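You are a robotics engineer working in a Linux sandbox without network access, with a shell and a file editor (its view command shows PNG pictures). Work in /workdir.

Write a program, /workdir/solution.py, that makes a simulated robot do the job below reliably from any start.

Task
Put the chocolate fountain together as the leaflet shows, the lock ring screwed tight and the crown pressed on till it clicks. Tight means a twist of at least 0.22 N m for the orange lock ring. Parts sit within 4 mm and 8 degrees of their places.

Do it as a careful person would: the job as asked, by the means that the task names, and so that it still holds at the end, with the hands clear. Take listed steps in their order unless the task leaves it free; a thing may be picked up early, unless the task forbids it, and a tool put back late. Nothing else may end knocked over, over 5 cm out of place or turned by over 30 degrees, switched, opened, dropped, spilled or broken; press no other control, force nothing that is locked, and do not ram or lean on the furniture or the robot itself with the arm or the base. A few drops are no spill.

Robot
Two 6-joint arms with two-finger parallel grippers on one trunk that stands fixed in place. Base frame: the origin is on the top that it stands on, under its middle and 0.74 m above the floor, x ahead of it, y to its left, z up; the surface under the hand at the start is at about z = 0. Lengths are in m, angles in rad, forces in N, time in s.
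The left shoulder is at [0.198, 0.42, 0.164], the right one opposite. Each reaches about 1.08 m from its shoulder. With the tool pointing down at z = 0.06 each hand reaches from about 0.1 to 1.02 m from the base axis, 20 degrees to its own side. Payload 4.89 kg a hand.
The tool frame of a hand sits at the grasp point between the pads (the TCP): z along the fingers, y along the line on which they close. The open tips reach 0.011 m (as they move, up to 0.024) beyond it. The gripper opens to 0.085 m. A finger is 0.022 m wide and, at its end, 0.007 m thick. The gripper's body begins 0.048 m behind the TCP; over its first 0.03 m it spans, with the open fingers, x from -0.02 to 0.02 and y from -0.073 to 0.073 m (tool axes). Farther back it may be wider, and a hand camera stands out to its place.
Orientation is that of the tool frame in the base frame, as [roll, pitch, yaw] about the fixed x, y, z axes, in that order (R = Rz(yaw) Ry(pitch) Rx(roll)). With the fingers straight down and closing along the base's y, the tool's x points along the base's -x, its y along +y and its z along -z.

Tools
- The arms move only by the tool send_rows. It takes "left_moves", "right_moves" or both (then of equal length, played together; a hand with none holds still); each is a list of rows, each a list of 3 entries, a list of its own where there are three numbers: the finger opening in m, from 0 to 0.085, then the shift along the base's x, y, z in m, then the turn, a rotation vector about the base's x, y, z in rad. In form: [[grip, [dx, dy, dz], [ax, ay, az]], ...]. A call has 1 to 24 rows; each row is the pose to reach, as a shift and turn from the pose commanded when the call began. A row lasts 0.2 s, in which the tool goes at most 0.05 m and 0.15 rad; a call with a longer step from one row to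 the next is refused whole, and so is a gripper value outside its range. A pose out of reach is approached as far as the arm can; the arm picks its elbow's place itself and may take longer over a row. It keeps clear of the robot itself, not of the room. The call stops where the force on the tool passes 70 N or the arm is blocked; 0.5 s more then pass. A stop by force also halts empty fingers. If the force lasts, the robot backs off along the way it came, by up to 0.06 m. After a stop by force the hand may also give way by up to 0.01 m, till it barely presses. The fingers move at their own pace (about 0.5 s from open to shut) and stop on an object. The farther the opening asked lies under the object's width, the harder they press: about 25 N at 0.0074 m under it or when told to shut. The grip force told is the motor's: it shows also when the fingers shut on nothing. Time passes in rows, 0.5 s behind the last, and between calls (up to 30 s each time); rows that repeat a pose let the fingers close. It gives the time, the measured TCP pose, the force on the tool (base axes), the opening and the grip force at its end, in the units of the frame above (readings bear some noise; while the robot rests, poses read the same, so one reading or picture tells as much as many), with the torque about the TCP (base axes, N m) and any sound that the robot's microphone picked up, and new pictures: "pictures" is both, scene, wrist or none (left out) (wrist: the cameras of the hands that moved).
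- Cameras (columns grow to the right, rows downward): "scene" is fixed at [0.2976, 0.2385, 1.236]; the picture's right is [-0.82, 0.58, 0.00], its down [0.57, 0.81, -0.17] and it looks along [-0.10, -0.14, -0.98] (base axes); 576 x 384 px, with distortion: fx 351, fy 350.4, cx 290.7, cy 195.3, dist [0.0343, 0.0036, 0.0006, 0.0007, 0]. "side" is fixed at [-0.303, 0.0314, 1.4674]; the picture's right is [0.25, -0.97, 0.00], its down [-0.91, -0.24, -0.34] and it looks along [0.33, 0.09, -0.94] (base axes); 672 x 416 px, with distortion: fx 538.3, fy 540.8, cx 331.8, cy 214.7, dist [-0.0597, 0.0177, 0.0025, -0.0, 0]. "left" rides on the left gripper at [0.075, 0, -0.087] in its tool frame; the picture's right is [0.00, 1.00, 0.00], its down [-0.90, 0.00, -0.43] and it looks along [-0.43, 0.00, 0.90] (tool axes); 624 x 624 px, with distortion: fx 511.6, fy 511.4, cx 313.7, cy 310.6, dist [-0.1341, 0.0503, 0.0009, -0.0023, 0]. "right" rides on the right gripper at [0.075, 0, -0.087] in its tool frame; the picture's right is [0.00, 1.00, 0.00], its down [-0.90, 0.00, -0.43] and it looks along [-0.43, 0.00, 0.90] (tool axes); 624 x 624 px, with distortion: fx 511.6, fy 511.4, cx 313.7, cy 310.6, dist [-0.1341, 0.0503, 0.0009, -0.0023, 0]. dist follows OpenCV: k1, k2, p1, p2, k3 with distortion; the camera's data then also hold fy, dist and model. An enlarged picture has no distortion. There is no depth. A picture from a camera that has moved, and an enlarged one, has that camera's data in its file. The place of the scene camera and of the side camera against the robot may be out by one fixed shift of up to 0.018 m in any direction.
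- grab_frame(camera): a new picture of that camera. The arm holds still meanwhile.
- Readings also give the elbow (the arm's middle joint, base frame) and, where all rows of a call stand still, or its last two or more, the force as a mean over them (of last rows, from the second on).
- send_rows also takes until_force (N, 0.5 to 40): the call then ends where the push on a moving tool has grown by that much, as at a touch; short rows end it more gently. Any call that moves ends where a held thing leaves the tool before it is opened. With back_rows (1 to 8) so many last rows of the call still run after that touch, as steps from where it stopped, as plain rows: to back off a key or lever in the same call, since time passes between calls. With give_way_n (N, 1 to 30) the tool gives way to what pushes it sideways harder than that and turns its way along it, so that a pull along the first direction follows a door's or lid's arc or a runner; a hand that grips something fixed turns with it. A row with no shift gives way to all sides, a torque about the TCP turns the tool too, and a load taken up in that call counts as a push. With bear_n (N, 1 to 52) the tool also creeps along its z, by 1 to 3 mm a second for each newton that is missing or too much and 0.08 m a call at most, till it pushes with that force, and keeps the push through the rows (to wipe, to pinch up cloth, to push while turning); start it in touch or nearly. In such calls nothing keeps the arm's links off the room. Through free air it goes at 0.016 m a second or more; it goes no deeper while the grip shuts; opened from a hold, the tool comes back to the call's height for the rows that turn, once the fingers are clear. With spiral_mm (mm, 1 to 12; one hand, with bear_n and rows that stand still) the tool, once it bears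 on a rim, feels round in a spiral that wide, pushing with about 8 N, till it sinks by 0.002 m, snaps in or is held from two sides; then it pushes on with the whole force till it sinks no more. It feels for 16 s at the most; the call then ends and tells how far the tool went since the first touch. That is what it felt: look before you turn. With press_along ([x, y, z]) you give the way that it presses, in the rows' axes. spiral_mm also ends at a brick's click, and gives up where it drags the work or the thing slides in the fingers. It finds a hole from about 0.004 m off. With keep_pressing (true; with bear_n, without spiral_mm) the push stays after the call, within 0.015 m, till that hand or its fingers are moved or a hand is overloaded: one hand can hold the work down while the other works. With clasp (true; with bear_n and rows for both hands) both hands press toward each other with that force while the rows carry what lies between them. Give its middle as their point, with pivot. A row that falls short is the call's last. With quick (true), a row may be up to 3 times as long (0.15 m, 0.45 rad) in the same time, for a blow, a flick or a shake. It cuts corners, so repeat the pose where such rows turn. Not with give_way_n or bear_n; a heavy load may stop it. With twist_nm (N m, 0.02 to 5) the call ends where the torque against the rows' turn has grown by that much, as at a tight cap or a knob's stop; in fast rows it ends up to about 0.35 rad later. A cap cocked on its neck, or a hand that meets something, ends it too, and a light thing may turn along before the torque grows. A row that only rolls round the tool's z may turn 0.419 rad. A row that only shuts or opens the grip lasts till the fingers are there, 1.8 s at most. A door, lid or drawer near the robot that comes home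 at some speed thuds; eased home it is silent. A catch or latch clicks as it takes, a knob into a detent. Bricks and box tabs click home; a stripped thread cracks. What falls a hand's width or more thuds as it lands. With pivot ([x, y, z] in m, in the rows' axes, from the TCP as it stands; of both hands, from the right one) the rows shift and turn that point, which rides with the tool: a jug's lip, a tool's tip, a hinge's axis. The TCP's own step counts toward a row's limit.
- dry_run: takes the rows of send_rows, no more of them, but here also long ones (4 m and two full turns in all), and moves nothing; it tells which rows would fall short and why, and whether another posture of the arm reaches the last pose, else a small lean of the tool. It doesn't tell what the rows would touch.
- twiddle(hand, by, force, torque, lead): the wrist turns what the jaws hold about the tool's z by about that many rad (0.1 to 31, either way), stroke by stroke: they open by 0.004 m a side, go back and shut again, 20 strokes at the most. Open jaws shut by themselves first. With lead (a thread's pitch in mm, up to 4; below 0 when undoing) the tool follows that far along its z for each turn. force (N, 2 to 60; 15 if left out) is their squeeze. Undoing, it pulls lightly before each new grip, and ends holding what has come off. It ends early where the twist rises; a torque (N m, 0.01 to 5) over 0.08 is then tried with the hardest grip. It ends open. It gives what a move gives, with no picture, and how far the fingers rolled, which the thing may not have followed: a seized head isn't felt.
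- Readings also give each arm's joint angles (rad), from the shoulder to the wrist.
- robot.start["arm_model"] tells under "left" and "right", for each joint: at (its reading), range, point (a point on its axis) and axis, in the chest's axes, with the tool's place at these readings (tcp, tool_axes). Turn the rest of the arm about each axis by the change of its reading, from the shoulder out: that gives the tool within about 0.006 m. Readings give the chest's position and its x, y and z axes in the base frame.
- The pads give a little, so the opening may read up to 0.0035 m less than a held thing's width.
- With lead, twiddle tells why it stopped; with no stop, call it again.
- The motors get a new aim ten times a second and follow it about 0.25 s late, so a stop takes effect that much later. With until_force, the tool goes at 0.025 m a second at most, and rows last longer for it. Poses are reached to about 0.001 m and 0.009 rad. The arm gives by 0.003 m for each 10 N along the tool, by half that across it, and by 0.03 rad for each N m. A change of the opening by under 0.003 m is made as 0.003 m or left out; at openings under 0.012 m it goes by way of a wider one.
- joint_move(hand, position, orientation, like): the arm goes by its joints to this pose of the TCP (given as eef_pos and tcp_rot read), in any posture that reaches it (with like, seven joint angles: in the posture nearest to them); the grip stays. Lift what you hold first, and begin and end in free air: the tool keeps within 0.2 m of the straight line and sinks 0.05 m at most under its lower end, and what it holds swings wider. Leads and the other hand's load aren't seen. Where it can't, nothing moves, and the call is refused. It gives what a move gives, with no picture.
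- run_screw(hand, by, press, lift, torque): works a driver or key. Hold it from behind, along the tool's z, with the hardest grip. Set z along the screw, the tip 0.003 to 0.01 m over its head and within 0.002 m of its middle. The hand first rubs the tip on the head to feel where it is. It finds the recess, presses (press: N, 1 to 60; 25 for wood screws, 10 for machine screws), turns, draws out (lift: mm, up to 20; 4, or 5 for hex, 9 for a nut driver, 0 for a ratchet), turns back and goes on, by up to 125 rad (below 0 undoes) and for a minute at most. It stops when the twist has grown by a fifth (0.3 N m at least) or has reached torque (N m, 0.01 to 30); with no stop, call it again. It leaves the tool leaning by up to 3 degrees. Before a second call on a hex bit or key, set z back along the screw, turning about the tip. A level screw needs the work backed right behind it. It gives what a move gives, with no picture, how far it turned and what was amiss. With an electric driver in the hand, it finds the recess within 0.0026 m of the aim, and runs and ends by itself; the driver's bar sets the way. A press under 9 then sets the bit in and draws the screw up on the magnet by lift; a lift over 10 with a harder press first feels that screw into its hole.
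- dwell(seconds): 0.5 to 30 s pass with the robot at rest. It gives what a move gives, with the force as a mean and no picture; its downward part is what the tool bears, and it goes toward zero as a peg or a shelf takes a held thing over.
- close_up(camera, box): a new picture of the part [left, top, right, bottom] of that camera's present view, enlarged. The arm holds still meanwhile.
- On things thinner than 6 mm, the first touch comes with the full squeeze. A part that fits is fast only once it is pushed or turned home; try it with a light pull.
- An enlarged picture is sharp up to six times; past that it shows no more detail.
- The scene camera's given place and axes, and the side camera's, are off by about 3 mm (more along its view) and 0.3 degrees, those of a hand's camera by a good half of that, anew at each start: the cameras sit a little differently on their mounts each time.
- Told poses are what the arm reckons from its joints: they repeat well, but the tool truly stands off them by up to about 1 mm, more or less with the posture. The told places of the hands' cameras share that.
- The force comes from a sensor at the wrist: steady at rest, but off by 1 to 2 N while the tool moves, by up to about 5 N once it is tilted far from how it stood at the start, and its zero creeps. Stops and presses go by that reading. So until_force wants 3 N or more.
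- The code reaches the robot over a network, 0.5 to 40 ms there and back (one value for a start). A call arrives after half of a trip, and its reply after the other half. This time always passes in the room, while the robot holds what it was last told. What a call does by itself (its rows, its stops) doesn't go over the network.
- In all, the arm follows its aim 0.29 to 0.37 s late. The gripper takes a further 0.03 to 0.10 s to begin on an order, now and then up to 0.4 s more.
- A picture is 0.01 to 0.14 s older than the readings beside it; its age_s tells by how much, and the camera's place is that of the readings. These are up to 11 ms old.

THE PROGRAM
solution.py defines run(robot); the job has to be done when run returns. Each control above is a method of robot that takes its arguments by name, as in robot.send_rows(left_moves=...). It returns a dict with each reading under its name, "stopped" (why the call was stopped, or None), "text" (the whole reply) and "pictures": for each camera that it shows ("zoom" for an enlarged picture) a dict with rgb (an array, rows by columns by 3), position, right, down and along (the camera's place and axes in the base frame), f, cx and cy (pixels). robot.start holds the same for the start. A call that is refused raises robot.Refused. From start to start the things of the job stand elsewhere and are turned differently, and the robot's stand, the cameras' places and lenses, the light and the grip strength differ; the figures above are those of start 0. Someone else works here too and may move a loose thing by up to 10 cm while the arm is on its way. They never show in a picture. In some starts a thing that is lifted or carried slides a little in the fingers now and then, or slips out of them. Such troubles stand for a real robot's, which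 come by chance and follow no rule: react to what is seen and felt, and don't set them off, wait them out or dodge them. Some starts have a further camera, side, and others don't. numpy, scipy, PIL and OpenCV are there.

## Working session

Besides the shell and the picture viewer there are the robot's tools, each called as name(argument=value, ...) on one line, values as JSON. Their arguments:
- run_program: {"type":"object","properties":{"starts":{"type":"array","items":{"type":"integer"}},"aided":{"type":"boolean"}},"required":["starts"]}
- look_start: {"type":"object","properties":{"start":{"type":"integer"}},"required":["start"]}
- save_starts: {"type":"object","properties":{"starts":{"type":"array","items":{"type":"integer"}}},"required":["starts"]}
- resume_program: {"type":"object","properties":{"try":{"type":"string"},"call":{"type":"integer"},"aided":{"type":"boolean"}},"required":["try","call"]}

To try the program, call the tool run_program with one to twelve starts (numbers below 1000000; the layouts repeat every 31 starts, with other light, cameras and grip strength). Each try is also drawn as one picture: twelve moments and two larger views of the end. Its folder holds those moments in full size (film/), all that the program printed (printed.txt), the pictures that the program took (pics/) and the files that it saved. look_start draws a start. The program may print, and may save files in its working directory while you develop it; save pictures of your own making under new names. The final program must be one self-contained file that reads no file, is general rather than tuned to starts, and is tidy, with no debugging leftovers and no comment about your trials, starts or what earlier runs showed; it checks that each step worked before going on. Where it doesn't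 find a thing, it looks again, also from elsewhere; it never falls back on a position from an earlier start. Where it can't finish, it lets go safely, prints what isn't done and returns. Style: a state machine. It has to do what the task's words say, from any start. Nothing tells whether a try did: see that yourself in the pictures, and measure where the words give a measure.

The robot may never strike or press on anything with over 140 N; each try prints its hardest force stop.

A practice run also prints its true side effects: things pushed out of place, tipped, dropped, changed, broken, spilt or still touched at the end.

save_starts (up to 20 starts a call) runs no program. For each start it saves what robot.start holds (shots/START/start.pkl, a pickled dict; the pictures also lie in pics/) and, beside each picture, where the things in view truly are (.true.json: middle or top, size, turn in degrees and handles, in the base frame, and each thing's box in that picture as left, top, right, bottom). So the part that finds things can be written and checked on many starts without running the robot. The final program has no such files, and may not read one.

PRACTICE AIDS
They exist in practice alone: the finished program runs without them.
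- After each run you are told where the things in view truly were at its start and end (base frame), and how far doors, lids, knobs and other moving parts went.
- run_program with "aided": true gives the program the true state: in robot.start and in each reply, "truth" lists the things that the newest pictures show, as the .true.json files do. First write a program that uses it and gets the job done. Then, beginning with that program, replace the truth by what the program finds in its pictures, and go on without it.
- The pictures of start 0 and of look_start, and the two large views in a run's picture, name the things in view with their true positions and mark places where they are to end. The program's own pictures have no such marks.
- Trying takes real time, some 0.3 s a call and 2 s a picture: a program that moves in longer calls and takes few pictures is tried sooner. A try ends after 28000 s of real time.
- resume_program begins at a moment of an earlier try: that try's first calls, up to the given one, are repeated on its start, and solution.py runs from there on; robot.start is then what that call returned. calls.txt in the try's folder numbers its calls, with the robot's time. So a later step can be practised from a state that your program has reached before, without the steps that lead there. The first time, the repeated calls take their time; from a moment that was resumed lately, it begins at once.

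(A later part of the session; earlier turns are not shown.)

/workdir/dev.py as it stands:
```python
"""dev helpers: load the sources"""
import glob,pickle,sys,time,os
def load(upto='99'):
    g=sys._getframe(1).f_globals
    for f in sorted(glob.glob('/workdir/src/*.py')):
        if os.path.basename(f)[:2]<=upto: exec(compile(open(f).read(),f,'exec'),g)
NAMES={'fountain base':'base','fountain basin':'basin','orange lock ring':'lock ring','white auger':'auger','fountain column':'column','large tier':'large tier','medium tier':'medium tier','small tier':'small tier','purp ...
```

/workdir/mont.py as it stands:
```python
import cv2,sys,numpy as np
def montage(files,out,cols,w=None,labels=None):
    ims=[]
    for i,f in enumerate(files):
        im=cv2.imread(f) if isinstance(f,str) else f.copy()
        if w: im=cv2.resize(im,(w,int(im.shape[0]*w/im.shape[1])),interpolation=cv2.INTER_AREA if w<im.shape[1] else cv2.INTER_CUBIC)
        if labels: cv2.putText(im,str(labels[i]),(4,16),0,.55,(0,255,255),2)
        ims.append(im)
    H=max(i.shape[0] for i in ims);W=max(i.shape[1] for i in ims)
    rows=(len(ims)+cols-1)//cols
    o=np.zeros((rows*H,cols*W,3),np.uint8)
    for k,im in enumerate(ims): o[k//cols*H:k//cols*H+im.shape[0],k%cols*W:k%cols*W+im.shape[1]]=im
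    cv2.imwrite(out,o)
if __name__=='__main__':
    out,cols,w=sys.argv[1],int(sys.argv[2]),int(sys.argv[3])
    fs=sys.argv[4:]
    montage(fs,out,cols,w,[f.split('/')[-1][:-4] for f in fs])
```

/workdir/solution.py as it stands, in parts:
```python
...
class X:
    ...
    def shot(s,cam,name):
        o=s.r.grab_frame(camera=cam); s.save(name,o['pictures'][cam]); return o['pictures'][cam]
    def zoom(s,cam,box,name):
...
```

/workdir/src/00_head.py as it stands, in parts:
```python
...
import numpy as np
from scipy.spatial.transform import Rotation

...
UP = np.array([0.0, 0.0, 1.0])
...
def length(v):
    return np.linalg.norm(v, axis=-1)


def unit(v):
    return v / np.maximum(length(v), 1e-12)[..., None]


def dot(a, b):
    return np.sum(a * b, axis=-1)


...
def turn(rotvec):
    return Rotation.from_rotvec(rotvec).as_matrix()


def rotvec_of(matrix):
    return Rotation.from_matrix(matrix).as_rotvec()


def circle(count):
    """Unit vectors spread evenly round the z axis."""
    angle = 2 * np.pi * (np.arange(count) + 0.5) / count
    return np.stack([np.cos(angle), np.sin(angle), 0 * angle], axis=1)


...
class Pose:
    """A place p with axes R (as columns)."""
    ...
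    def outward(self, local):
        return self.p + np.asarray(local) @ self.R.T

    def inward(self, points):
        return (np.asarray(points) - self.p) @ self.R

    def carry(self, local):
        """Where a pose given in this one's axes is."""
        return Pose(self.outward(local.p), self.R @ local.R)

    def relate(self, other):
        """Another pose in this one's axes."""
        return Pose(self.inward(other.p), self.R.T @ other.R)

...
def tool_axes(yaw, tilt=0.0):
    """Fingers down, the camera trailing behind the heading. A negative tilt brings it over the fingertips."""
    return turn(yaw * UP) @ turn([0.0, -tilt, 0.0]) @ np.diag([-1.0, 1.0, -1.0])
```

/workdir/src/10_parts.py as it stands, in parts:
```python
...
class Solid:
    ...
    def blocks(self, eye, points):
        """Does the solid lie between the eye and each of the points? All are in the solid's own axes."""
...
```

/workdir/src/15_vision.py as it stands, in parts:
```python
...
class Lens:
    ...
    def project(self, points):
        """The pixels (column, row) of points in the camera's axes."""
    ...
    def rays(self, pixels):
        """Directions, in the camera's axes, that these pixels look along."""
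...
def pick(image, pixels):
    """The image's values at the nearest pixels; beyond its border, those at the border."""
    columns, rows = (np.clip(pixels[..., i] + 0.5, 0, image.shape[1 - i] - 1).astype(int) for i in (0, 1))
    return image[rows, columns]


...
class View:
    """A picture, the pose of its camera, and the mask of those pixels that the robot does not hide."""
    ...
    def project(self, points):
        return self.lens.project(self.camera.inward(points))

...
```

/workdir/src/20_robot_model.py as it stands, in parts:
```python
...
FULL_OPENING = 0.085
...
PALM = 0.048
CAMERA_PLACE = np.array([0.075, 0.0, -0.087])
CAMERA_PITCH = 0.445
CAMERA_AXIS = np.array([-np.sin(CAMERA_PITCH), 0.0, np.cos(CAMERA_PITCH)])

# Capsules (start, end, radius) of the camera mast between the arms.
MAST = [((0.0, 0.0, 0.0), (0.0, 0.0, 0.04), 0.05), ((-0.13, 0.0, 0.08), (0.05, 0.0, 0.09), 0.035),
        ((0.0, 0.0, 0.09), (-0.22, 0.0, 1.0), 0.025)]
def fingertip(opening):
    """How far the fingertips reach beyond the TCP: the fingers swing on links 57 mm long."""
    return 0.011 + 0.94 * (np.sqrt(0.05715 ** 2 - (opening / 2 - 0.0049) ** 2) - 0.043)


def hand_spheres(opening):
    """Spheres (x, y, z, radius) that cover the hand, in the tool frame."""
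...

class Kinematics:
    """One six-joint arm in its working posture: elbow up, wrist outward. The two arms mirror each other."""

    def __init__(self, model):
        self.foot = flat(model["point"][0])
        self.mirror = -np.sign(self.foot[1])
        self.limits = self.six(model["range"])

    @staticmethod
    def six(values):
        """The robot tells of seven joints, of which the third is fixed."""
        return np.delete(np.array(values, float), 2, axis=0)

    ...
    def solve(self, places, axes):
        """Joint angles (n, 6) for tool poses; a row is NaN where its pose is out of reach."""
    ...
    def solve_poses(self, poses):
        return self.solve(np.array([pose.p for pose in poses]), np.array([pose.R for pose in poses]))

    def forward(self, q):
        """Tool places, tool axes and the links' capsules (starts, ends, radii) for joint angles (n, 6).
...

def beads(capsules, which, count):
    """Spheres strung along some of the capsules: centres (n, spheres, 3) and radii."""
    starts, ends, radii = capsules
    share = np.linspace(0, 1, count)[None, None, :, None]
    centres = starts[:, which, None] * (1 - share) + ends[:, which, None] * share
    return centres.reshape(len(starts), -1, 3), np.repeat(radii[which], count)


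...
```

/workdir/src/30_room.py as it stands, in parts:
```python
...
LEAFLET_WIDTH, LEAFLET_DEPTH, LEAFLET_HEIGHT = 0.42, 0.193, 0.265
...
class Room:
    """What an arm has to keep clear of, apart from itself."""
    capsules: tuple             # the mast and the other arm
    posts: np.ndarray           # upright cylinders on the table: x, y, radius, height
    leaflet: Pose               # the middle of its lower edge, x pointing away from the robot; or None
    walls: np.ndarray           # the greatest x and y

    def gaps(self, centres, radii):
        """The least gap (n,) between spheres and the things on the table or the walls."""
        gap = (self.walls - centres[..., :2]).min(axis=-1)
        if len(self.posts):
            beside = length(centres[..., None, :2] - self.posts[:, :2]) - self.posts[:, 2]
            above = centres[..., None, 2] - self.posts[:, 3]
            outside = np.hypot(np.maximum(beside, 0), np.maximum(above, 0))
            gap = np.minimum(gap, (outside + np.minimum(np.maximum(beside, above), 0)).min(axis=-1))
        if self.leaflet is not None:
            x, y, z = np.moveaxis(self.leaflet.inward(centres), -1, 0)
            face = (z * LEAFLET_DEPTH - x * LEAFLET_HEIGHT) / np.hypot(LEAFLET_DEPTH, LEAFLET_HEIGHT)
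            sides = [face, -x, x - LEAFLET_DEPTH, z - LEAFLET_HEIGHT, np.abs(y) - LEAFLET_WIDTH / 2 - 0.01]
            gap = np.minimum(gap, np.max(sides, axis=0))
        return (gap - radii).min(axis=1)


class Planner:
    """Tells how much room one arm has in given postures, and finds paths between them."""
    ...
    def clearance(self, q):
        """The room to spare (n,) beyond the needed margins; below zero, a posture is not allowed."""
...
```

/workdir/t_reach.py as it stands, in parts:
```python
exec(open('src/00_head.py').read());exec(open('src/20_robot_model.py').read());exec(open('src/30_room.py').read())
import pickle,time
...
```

View /workdir/m.png

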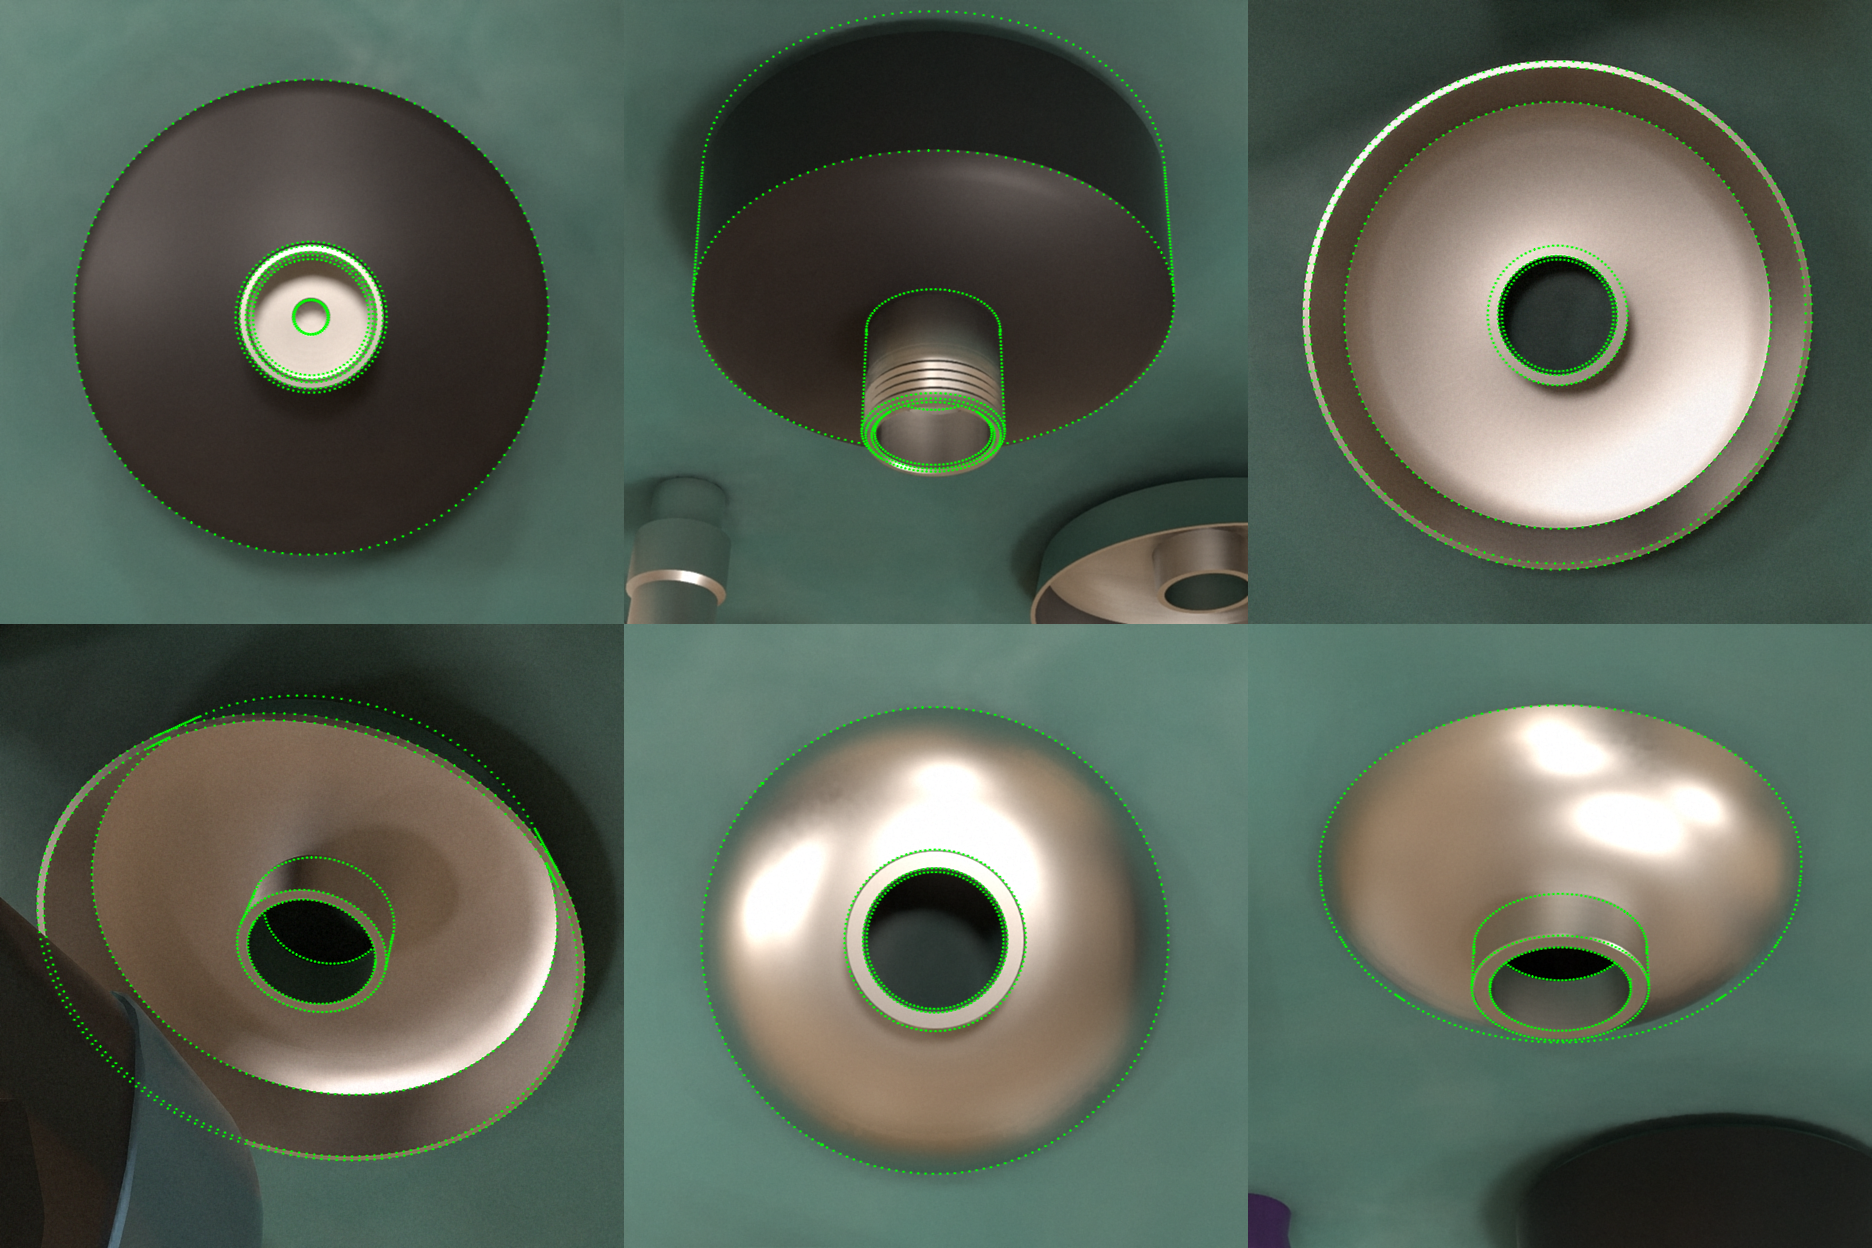

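```bash
cd /workdir && python3 t_prof.py auger column crown
```

```text
auger top search 0.64 1.00 fit 0.38 1.00 [ 0.09 -0.66 -0.13] 1.78 0.16 0.02 s
auger obl search 0.53 0.84 fit 0.41 0.83 [-0.48 -2.49 -0.22] 0.67 0.10 0.03 s
column top search 0.80 1.00 fit 0.77 1.00 [ 0.97 -0.43  1.1 ] 0.56 0.10 0.03 s
column obl search 0.86 0.46 fit 0.76 0.48 [ 0.72 -1.97  0.9 ] 0.30 0.11 0.05 s
crown top search 0.64 0.86 fit 0.55 0.86 [ 1.34 -0.11 -1.56] 0.35 0.11 0.02 s
crown obl search 0.50 1.00 fit 0.39 0.98 [ 1.75 -2.95 -0.11] 0.47 0.10 0.02 s
```

View /workdir/m.png

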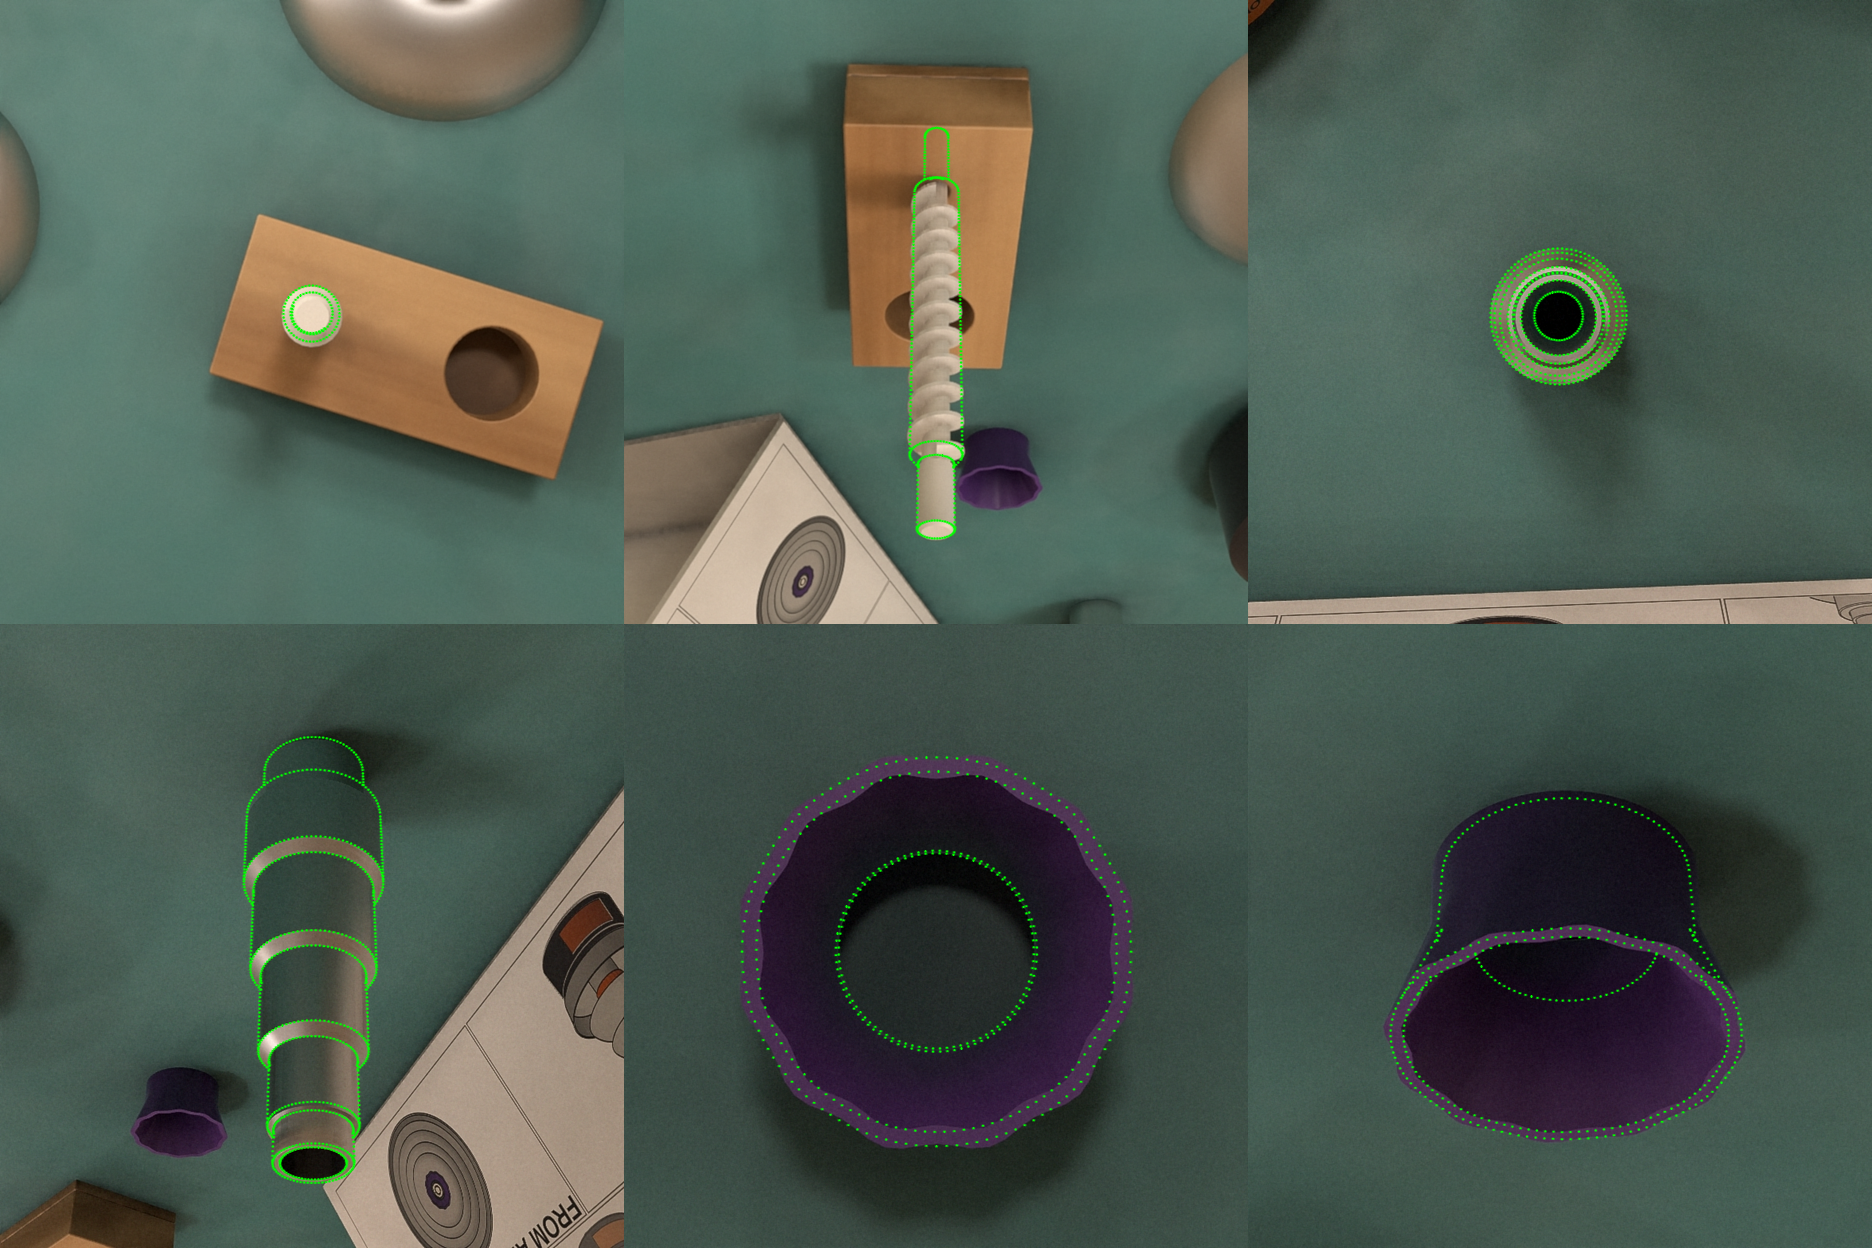

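```bash
cd /workdir && python3 - <<'E'
import re
s=open('src/20_robot_model.py').read()
s=s.replace('''CAMERA_PLACE = np.array([0.075, 0.0, -0.087])
CAMERA_PITCH = 0.445
CAMERA_AXIS = np.array([-np.sin(CAMERA_PITCH), 0.0, np.cos(CAMERA_PITCH)])
''','''GAZE = 0.22                 # the middle of what the fingers leave free of a picture lies this far from the tool's z
''')
s=s.replace('''class Kinematics:''','''def finger_blocks(opening):
    """The corners of convex blocks that cover the fingers, in the tool frame."""
    half, tip = opening / 2, fingertip(opening)
    sections = [(0.012, [(half - 0.001, tip + 0.001), (half + 0.009, tip + 0.001), (half - 0.001, -0.06),
                         (half + 0.02, -0.06)]),
                (0.014, [(half + 0.004, tip - 0.012), (half + 0.016, tip - 0.012), (half + 0.02, tip - 0.04),
                         (half + 0.004, tip - 0.04)]),
                (0.02, [(half, tip - 0.04), (half + 0.028, tip - 0.036), (half / 2 + 0.058, -0.046), (0.075, -0.07),
                        (0.004, -0.06)])]
    return [np.array([(x, side * y, z) for y, z in section for x in (-depth, depth)])
            for depth, section in sections for side in (-1, 1)]


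class Kinematics:''')
s+='''

def screened(eye, points, centres, radii):
    """Does one of the spheres lie between the eye and each of the points?"""
    along = unit(points - eye) @ (centres - eye).T
    near = dot(centres - eye, centres - eye) - along ** 2 < radii ** 2
    return np.any(near & (along > 0) & (along < length(points - eye)[:, None]), axis=1)
'''
open('src/20_robot_model.py','w').write(s)
s=open('src/30_room.py').read()
s=s.replace("walls: np.ndarray           # the greatest x and y","bounds: np.ndarray          # the least and the greatest x and y")
s=s.replace("gap = (self.walls - centres[..., :2]).min(axis=-1)","gap = np.minimum(centres[..., :2] - self.bounds[0], self.bounds[1] - centres[..., :2]).min(axis=-1)")
open('src/30_room.py','w').write(s)
E
cat > src/40_arm.py <<'E'


# ------------------------------------------------------------------------------------------------------ an arm

class Setback(Exception):
    """A step did not go as meant."""


@dataclass
class Hold:
    """A part between the fingers, with its pose in the tool frame."""
    part: Part
    pose: Pose

    def spheres(self):
        """Spheres (x, y, z, radius) that cover the part, in the tool frame."""
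        solid = self.part.solid
        if solid.height > 2 * solid.radius:
            radius = solid.radius
            centres = np.linspace(radius, solid.height - radius, 9)[:, None] * UP
        else:
            radius = solid.height / 2
            centres = (solid.radius - 0.7 * radius) * circle(16) + radius * UP
        return np.column_stack([self.pose.outward(centres), np.full(len(centres), radius)])


def camera_of(picture):
    axes = np.stack([picture["right"], picture["down"], picture["along"]], axis=1)
    return Pose(np.array(picture["position"], float), Rotation.from_matrix(axes).as_matrix())


class Arm:
    """One arm with its fingers and its camera."""

    ROW_SHIFT, ROW_TURN, ROWS = 0.043, 0.125, 24
    COARSE = 4                  # masks are worked out for every so many pixels

    def __init__(self, robot, name):
        self.robot, self.name = robot, name
        self.reply = robot.start
        self.kinematics = Kinematics(robot.start["arm_model"][name])
        self.grip = FULL_OPENING
        self.hold = None
        picture = robot.start["pictures"][name]
        self.lens = Lens(picture)
        self.mount = self.pose.relate(camera_of(picture))
        self.calibrated = False
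        rows, columns = np.mgrid[tuple(slice(self.COARSE / 2 - 0.5, size, self.COARSE) for size in self.lens.shape)]
        self.rays = self.lens.rays(np.column_stack([columns.ravel(), rows.ravel()])).reshape(*rows.shape, 3)

    def read(self, what):
        return np.array(self.reply[f"{self.name}_{what}"], float)

    @property
    def pose(self):
        return Pose(self.read("eef_pos"), Rotation.from_euler("xyz", self.read("tcp_rot")).as_matrix())

    @property
    def joints(self):
        return Kinematics.six(self.read("joint angles"))

    @property
    def opening(self):
        return float(np.clip(self.read("grip_width"), 0, FULL_OPENING))

    @property
    def held_pose(self):
        return self.pose.carry(self.hold.pose)

    def send(self, rows, **options):
        """Send rows of (shift, turn). Tells why the call was stopped, if it was."""
        moves = [[self.grip, np.round(shift, 5).tolist(), np.round(spin, 5).tolist()] for shift, spin in rows]
        self.reply = self.robot.send_rows(**{f"{self.name}_moves": moves}, **options)
        return self.reply["stopped"]

    def stand(self, rows, **options):
        return self.send([(np.zeros(3), np.zeros(3))] * rows, **options)

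    def set_grip(self, opening):
        self.grip = float(np.clip(opening, 0, FULL_OPENING))
        self.stand(2)

    def follow(self, poses, pace=1.0, **options):
        """Go through the poses in turn, starting and ending gently. Tells why it was stopped, if it was."""
        poses = [self.pose] + poses
        places = np.array([pose.p for pose in poses])
        axes = Rotation.from_matrix([pose.R for pose in poses])
        legs = np.maximum(length(np.diff(places, axis=0)) / self.ROW_SHIFT,
                          (axes[1:] * axes[:-1].inv()).magnitude() / self.ROW_TURN)
        gone = np.r_[0, np.cumsum(legs / pace + 1e-6)]
        ends = np.linspace(0, gone[-1], int(gone[-1] / (self.ROWS - 4)) + 2)
        for begin, end in zip(ends, ends[1:]):
            count = int(end - begin) + (3 if end - begin > 0.5 else 1)
            speeds = np.minimum(np.minimum(np.arange(1, count + 1), np.arange(count, 0, -1)), 2)
            marks = np.minimum(begin + (end - begin) * np.cumsum(speeds) / speeds.sum(), end)
            start = self.pose
            shifts = np.column_stack([np.interp(marks, gone, places[:, i]) for i in range(3)]) - start.p
            spins = (Slerp(gone, axes)(marks) * Rotation.from_matrix(start.R).inv()).as_rotvec()
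            stopped = self.send(zip(shifts, spins), **options)
            if stopped:
                return stopped
            if length(self.pose.p - start.p - shifts[-1]) > 0.008 or length(
                    rotvec_of(turn(spins[-1]) @ start.R @ self.pose.R.T)) > 0.05:
                raise Setback(f"the {self.name} arm fell short of its aim")
        return None

    def move(self, poses, pace=1.0):
        """Follow poses through free air."""
        stopped = self.follow(poses, pace)
        if stopped:
            raise Setback(f"the {self.name} arm was stopped: {stopped}")

    def unshaded(self):
        """The mask of those pixels that neither the fingers nor what they hold can hide."""
        shade = np.zeros(self.lens.shape, np.uint8)
        for corners in finger_blocks(self.opening):
            pixels = self.lens.project(self.mount.inward(corners))
            cv2.fillConvexPoly(shade, cv2.convexHull(np.round(pixels).astype(np.int32)), 1)
        shade[[0, -1]] = shade[:, [0, -1]] = 1
        return cv2.dilate(shade, np.ones((7, 7))) == 0

    def enlarged(self, coarse_mask):
        """A mask over the camera's rays as one over its pixels, with a margin."""
        mask = cv2.dilate(coarse_mask.reshape(self.rays.shape[:2]).astype(np.uint8), np.ones((3, 3)))
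        return cv2.resize(mask, self.lens.shape[::-1], interpolation=cv2.INTER_NEAREST) > 0

    def past_load(self):
        """The mask of those pixels that look past, or through the bore of, the part in the hand."""
        if self.hold is None:
            return np.ones(self.lens.shape, bool)
        camera = self.hold.pose.relate(self.mount)
        far = camera.outward(0.4 * self.rays.reshape(-1, 3))
        pieces = [self.hold.part.solid.blocks(camera.p, piece) for piece in np.array_split(far, 12)]
        return ~self.enlarged(np.concatenate(pieces))

    def gazing(self, point, distance, yaw, slant):
        """The tool pose from which the camera looks at a point, slanting forward from the vertical."""
        axes = tool_axes(yaw, slant - GAZE)
        return Pose(point - distance * tool_axes(yaw, slant)[:, 2] - axes @ self.mount.p, axes)
E
sed -i 's/^from scipy.spatial.transform import Rotation/from scipy.spatial.transform import Rotation, Slerp/' src/00_head.py
cat > src/50_table.py <<'E'


# ------------------------------------------------------------------------------------- what is on the table

class TableMap:
    """Which cells of the table top the cameras have seen, and which of them were bare."""

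    CELL = 0.01

    def __init__(self):
        x, y = np.meshgrid(np.arange(-0.15, 1.0, self.CELL), np.arange(-1.0, 1.1, self.CELL), indexing="ij")
        self.points = np.stack([x, y, 0 * x], axis=-1)
        self.seen = np.zeros(x.shape, bool)
        self.bare = np.zeros(x.shape, bool)

    def note(self, view):
        pixels = view.project(self.points)
        shown = pick(view.clear, pixels)
        self.seen |= shown
        self.bare |= shown & pick(view.colours["table"], pixels)

    def at(self, layer, points):
        return pick(layer.T, (points[..., :2] - self.points[0, 0, :2]) / self.CELL)

    def solid_patches(self):
        """The middles of the patches of bare table that are too big to be specks."""
        return self.points[cv2.erode(self.bare.astype(np.uint8), np.ones((5, 5))) > 0]

    def find_leaflet(self):
        """The pose of the leaflet's lower edge: a long, straight border with bare table before and beside it."""
        along = np.linspace(-0.48, 0.48, 15) * LEAFLET_WIDTH
        covered = [(x, y, 0) for x in (0.012, 0.05, 0.12) for y in along]
        free = [(x, y, 0) for x in (-0.012, -0.03) for y in along]
        free += [(x, side * (LEAFLET_WIDTH / 2 + 0.02), 0) for x in np.linspace(-0.01, 0.04, 8) for side in (-1, 1)]
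        taken = self.seen & ~self.bare
        places = self.points[taken & (self.points[..., 0] > 0.3) & (np.abs(self.points[..., 1]) < 0.6)]
        best, leaflet = 0.55, None
        for yaw in np.radians(np.arange(-36, 37, 3)) if len(places) else ():
            axes = turn(yaw * UP)
            merit = (self.at(taken, places[:, None] + covered @ axes.T).mean(axis=1)
                     * self.at(self.bare, places[:, None] + free @ axes.T).mean(axis=1))
            if merit.max() > best:
                best, leaflet = merit.max(), Pose(places[merit.argmax()], axes)
        return leaflet


class Workplace:
    """Both arms and what is known of the things round them."""

    def __init__(self, robot):
        self.robot = robot
        self.arms = [Arm(robot, "left"), Arm(robot, "right")]
        self.table = TableMap()
        self.leaflet = None
        self.places = {}            # the poses of the loose parts and of the base
        self.fitted = [BASE]
        reached = np.vstack([self.spheres_of(arm, arm.joints)[0] for arm in self.arms])[:, :2]
        self.bounds = np.array([[-1.0, reached[:, 1].min() - 0.12], reached.max(axis=0) + 0.06])
        self.bounds = np.array([np.minimum(self.bounds[0], [-1.0, -0.72]), np.maximum(self.bounds[1], [0.72, 0.65])])

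    def other(self, arm):
        return self.arms[1 - self.arms.index(arm)]

    @staticmethod
    def spheres_of(arm, joints):
        """Centres and radii of spheres that cover an arm's links and its hand."""
        places, axes, capsules = arm.kinematics.forward(joints[None])
        centres, radii = beads(capsules, list(range(8)), 7)
        hand = hand_spheres(arm.opening)
        return np.vstack([centres[0], places + hand[:, :3] @ axes[0].T]), np.r_[radii, hand[:, 3]]

    def screens(self, arm, joints):
        """Spheres that can block the view of an arm in this posture: its links, the other arm and the mast."""
        mast = beads(capsules_of(MAST), [0, 1, 2], 24)
        own = beads(arm.kinematics.forward(joints[None])[2], list(range(5)), 9)
        centres, radii = self.spheres_of(self.other(arm), self.other(arm).joints)
        return np.vstack([mast[0][0], own[0][0], centres]), np.r_[mast[1], own[1], radii]

    def posts(self, without=()):
        """Upright cylinders (x, y, radius, height) that cover the fountain and the loose parts."""
        posts = []
        for part, pose in self.places.items():
            if part is BASE and BASE not in without:
                for fitted in self.fitted:
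                    corners = fitted.solid.corners
                    for radius, height in corners[[np.argmax(corners @ [1, 0.2]), np.argmax(corners @ [0.01, 1])]]:
                        posts.append((*pose.p[:2], radius, fitted.seat + height))
            elif part not in without:
                for share in np.linspace(0, 1, 1 if pose.lean < 0.3 else 6):
                    spot = pose.outward(share * part.solid.height * UP)
                    top = pose.p[2] + part.solid.height if pose.lean < 0.3 else 2 * part.solid.radius
                    posts.append((*spot[:2], part.solid.radius, top))
        return np.array(posts)

    def planner(self, arm, without=(), hold=None, opening=None, other_joints=None):
        """A planner for the arm as it is, or with another load or opening, or with the other arm elsewhere."""
        other = self.other(arm)
        places, axes, links = other.kinematics.forward((other.joints if other_joints is None else other_joints)[None])
        hand = hand_spheres(other.opening)
        if other.hold is not None:
            hand = np.vstack([hand, other.hold.spheres()])
        balls = (places + hand[:, :3] @ axes[0].T)[None]
        pieces = zip(capsules_of(MAST), links, (balls, balls, hand[:, 3]))
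        capsules = tuple(np.concatenate(piece, axis=-1 if piece[0].ndim == 1 else 1) for piece in pieces)
        hold = hold or arm.hold
        return Planner(arm.kinematics, Room(capsules, self.posts(without), self.leaflet, self.bounds),
                       arm.opening if opening is None else opening, hold and hold.spheres())

    def travel(self, arm, goals, pace=1.0):
        """Take the arm to the first of the goals that there is a way to, and tell which that is."""
        planner = self.planner(arm)
        for goal, joints in zip(goals, arm.kinematics.solve_poses(goals)):
            route = planner.route(arm.joints, joints)
            if route is not None:
                places, axes, _ = arm.kinematics.forward(route)
                arm.move([Pose(*pose) for pose in zip(places[1:-1], axes[1:-1])] + [goal], pace)
                return goal
        raise Setback(f"the {arm.name} arm finds no way")

    def parking_places(self, arm):
        """Poses that keep the arm high and out of the way, those that turn it farthest outward first."""
        headings = -np.radians([50, 35, 20, 5, -10])
        joints = np.array([[heading, -0.15, 1.55, 1.4, np.pi / 2, 0.0] for heading in headings])
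        places, axes, _ = arm.kinematics.forward(joints)
        fits = self.planner(arm).clearance(joints) > 0.005
        return [Pose(*pose) for pose in zip(places[fits], axes[fits])]

    def park(self, arm):
        places = self.parking_places(arm)
        if places and length(arm.pose.p - places[0].p) > 0.02:
            self.travel(arm, places)

    def look(self, arm):
        """A new view from the arm's camera. The part in its hand counts as hiding what is behind it."""
        arm.reply = self.robot.grab_frame(camera=arm.name)
        camera = arm.pose.carry(arm.mount)
        robot_parts = screened(camera.p, camera.outward(arm.rays.reshape(-1, 3)), *self.screens(arm, arm.joints))
        clear = arm.unshaded() & arm.past_load() & ~arm.enlarged(robot_parts)
        view = View(arm.lens, camera, arm.reply["pictures"][arm.name]["rgb"], clear)
        self.table.note(view)
        return view

    def visible_shares(self, arm, poses, points, weights):
        """Which share of the weighted points the camera would see from each tool pose; 0 if it can't go there."""
        joints = arm.kinematics.solve_poses(poses)
        clear = arm.unshaded() & arm.past_load()
        shares = np.zeros(len(poses))
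        for i in np.flatnonzero(self.planner(arm).clearance(joints) > 0.005):
            camera = poses[i].carry(arm.mount)
            shown = np.flatnonzero(pick(clear, arm.lens.project(camera.inward(points))))
            shares[i] = weights[shown][~screened(camera.p, points[shown], *self.screens(arm, joints[i]))].sum()
        return shares / weights.sum()

    def overlook(self, wanted):
        """Take a view from high up that shows as much as can be of the wanted cells of the table."""
        points, weights = (layer[::3, ::3][wanted[::3, ::3] > 0] for layer in (self.table.points, wanted))
        offers = []
        for arm in self.arms:
            poses = [arm.gazing(np.array([x, y, 0.0]), 0.56, yaw, slant)
                     for x in (0.1, 0.25, 0.4, 0.55) for y in np.arange(-0.5, 0.7, 0.165)
                     for yaw in np.arange(8) * np.pi / 4 for slant in (0.0, 0.35)]
            ways = np.abs(arm.kinematics.solve_poses(poses) - arm.joints).max(axis=1)
            merits = self.visible_shares(arm, poses, points, weights) / (1 + 0.08 * np.nan_to_num(ways))
            best = [i for i in np.argsort(-merits)[:8] if merits[i] > 0]
            if best:
                offers.append((merits[best[0]], arm, [poses[i] for i in best]))
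        if not offers:
            return None
        _, arm, poses = max(offers, key=lambda offer: offer[0])
        self.travel(arm, poses)
        return self.look(arm)

    def update_bounds(self):
        """Walls may stand right behind the table's edges; to the right there is some more room."""
        patches = self.table.solid_patches()[:, :2]
        if len(patches):
            self.bounds[0, 1] = min(self.bounds[0, 1], patches[:, 1].min() - 0.15)
            self.bounds[1] = np.maximum(self.bounds[1], patches.max(axis=0) + 0.03)
E
python3 - <<'E'
s=open('/workdir/src/20_robot_model.py').read()
s=s.replace('''def beads(capsules''','''def capsules_of(rows):
    """Capsules in the form that Kinematics.forward gives, from rows of (start, end, radius)."""
    starts, ends, radii = map(np.array, zip(*rows))
    return starts[None], ends[None], radii


def beads(capsules''')
open('/workdir/src/20_robot_model.py','w').write(s)
E
cat > fake.py <<'E'
"""kinematics-only stand-in for the robot (dev): moves exactly, checks the row limits"""
import numpy as np,pickle,copy
from scipy.spatial.transform import Rotation as Rot
class Fake:
    class Refused(Exception): pass
    def __init__(s,start,Kin):
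        s.start=pickle.load(open(f'/workdir/shots/{start}/start.pkl','rb'));s.r=dict(s.start);s.t=0;s.calls=0
        s.K={h:Kin(s.start['arm_model'][h]) for h in('left','right')}
    def send_rows(s,left_moves=None,right_moves=None,**kw):
        h='left' if left_moves else 'right';rows=left_moves or right_moves;assert 1<=len(rows)<=24
        d=np.array([[0,0,0]]+[r[1] for r in rows]);w=Rot.from_rotvec([[0,0,0]]+[r[2] for r in rows])
        assert np.linalg.norm(np.diff(d,axis=0),axis=1).max()<=.05 and (w[1:]*w[:-1].inv()).magnitude().max()<=.15,(np.linalg.norm(np.diff(d,axis=0),axis=1).max(),(w[1:]*w[:-1].inv()).magnitude().max())
        r=s.r=dict(s.r);p=np.array(r[h+'_eef_pos'])+d;R=w*Rot.from_euler('xyz',r[h+'_tcp_rot'])
        q=s.K[h].solve(p,R.as_matrix())
        if np.isnan(q[1:]).any(): print('   FAKE: NaN rows',np.isnan(q[:,0]).astype(int))
        r[h+'_eef_pos']=p[-1].tolist();r[h+'_tcp_rot']=R[-1].as_euler('xyz').tolist();r[h+'_joint angles']=np.insert(q[-1],2,0).tolist()
        r[h+'_grip_width']=rows[-1][0];r['stopped']=None;s.t+=.2*len(rows)+.5;r['time']=s.t;s.calls+=1
        return r
    def grab_frame(s,camera):
        r=dict(s.r);pic=dict(s.start['pictures'][camera]);pic['rgb']=np.full((624,624,3),(70,110,95),np.uint8);r['pictures']={camera:pic};return r
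E
cat > dev_survey.py <<'E'


def run(robot):
    import pickle, time
    w = Workplace(robot)
    for arm in w.arms + w.arms[:1]:
        try:
            w.park(arm)
        except Setback as e:
            print('park', e)
    x, y, _ = np.moveaxis(w.table.points, -1, 0)
    region = 1.0 * ((x > 0) & (x < 0.62) & (y > -0.55) & (y < 0.72)) + 0.15 * ((x > -0.05) & (x < 0.8) & (y > -0.65) & (y < 0.95))
    out = []
    for k in range(6):
        t0 = time.time()
        view = w.overlook(region * ~w.table.seen)
        w.update_bounds()
        arm = min(w.arms, key=lambda a: length(a.pose.p - view.camera.p))
        print(k, arm.name, 't', arm.reply['time'], arm.pose.p.round(2), 'unseen %.3f' % ((region * ~w.table.seen).sum() / region.sum()), w.bounds.round(2).tolist(), 'real %.1f' % (time.time() - t0))
        out.append(dict(arm=arm.name, reply=arm.reply, clear=np.packbits(view.clear), camera=(view.camera.p, view.camera.R), other=w.other(arm).joints))
    print(w.table.find_leaflet())
    if hasattr(robot, 'calls'): return
    pickle.dump(out, open('survey.pkl', 'wb'))
E
cat > build.sh <<'E'
#!/bin/bash
# build.sh [extra files...] : src/*.py + extras -> solution.py
cd /workdir; cat src/*.py "$@" > solution.py; python3 -m pyflakes solution.py 2>/dev/null; python3 -c "import ast;ast.parse(open('solution.py').read())"; wc -l solution.py
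E
chmod +x build.sh; ./build.sh dev_survey.py
cat > t_fake.py <<'E'
import sys,time,solution as S,fake
for s in sys.argv[1:]:
    print('start',s);f=fake.Fake(int(s),S.Kinematics);S.run(f)
E
python3 t_fake.py 0 3 29
```

```text
998 solution.py
start 0
0 right t 11.7 [ 0.4  -0.28  0.45] unseen 0.365 [[-1.0, -0.72], [0.83, 0.9]] real 0.8
1 right t 14.0 [ 0.63 -0.41  0.45] unseen 0.173 [[-1.0, -0.78], [0.88, 0.9]] real 0.6
2 left t 16.3 [0.25 0.55 0.45] unseen 0.103 [[-1.0, -0.78], [0.88, 1.12]] real 0.6
3 left t 24.5 [0.62 0.24 0.45] unseen 0.037 [[-1.0, -0.78], [0.88, 1.12]] real 0.6
4 right t 26.2 [ 0.63 -0.58  0.45] unseen 0.020 [[-1.0, -0.95], [0.88, 1.12]] real 0.6
5 right t 30.299999999999997 [0.55 0.05 0.45] unseen 0.008 [[-1.0, -0.95], [0.98, 1.12]] real 0.5
None
start 3
0 right t 12.8 [ 0.4  -0.28  0.45] unseen 0.343 [[-1.0, -0.79], [0.84, 0.78]] real 0.6
1 right t 15.100000000000001 [ 0.63 -0.41  0.45] unseen 0.151 [[-1.0, -0.79], [0.88, 0.78]] real 0.6
2 left t 19.0 [-0.01  0.65  0.45] unseen 0.092 [[-1.0, -0.79], [1.02, 1.12]] real 0.8
3 left t 26.0 [0.62 0.23 0.45] unseen 0.026 [[-1.0, -0.79], [1.02, 1.12]] real 0.6
4 right t 27.7 [ 0.63 -0.57  0.45] unseen 0.009 [[-1.0, -0.95], [1.02, 1.12]] real 0.5
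5 left t 32.2 [0.18 0.73 0.45] unseen 0.006 [[-1.0, -0.95], [1.02, 1.12]] real 0.5
None
start 29
0 right t 10.3 [ 0.4  -0.28  0.45] unseen 0.346 [[-1.0, -0.72], [0.83, 0.78]] real 0.7
1 right t 12.600000000000001 [ 0.63 -0.41  0.45] unseen 0.155 [[-1.0, -0.78], [0.88, 0.78]] real 0.6
2 left t 16.5 [-0.01  0.66  0.45] unseen 0.094 [[-1.0, -0.78], [1.02, 1.08]] real 0.7
3 left t 23.5 [0.63 0.24 0.45] unseen 0.027 [[-1.0, -0.78], [1.02, 1.08]] real 0.5
4 right t 25.2 [ 0.63 -0.58  0.45] unseen 0.011 [[-1.0, -0.95], [1.02, 1.08]] real 0.6
5 left t 29.7 [0.17 0.73 0.45] unseen 0.008 [[-1.0, -0.95], [1.02, 1.08]] real 0.5
None
```

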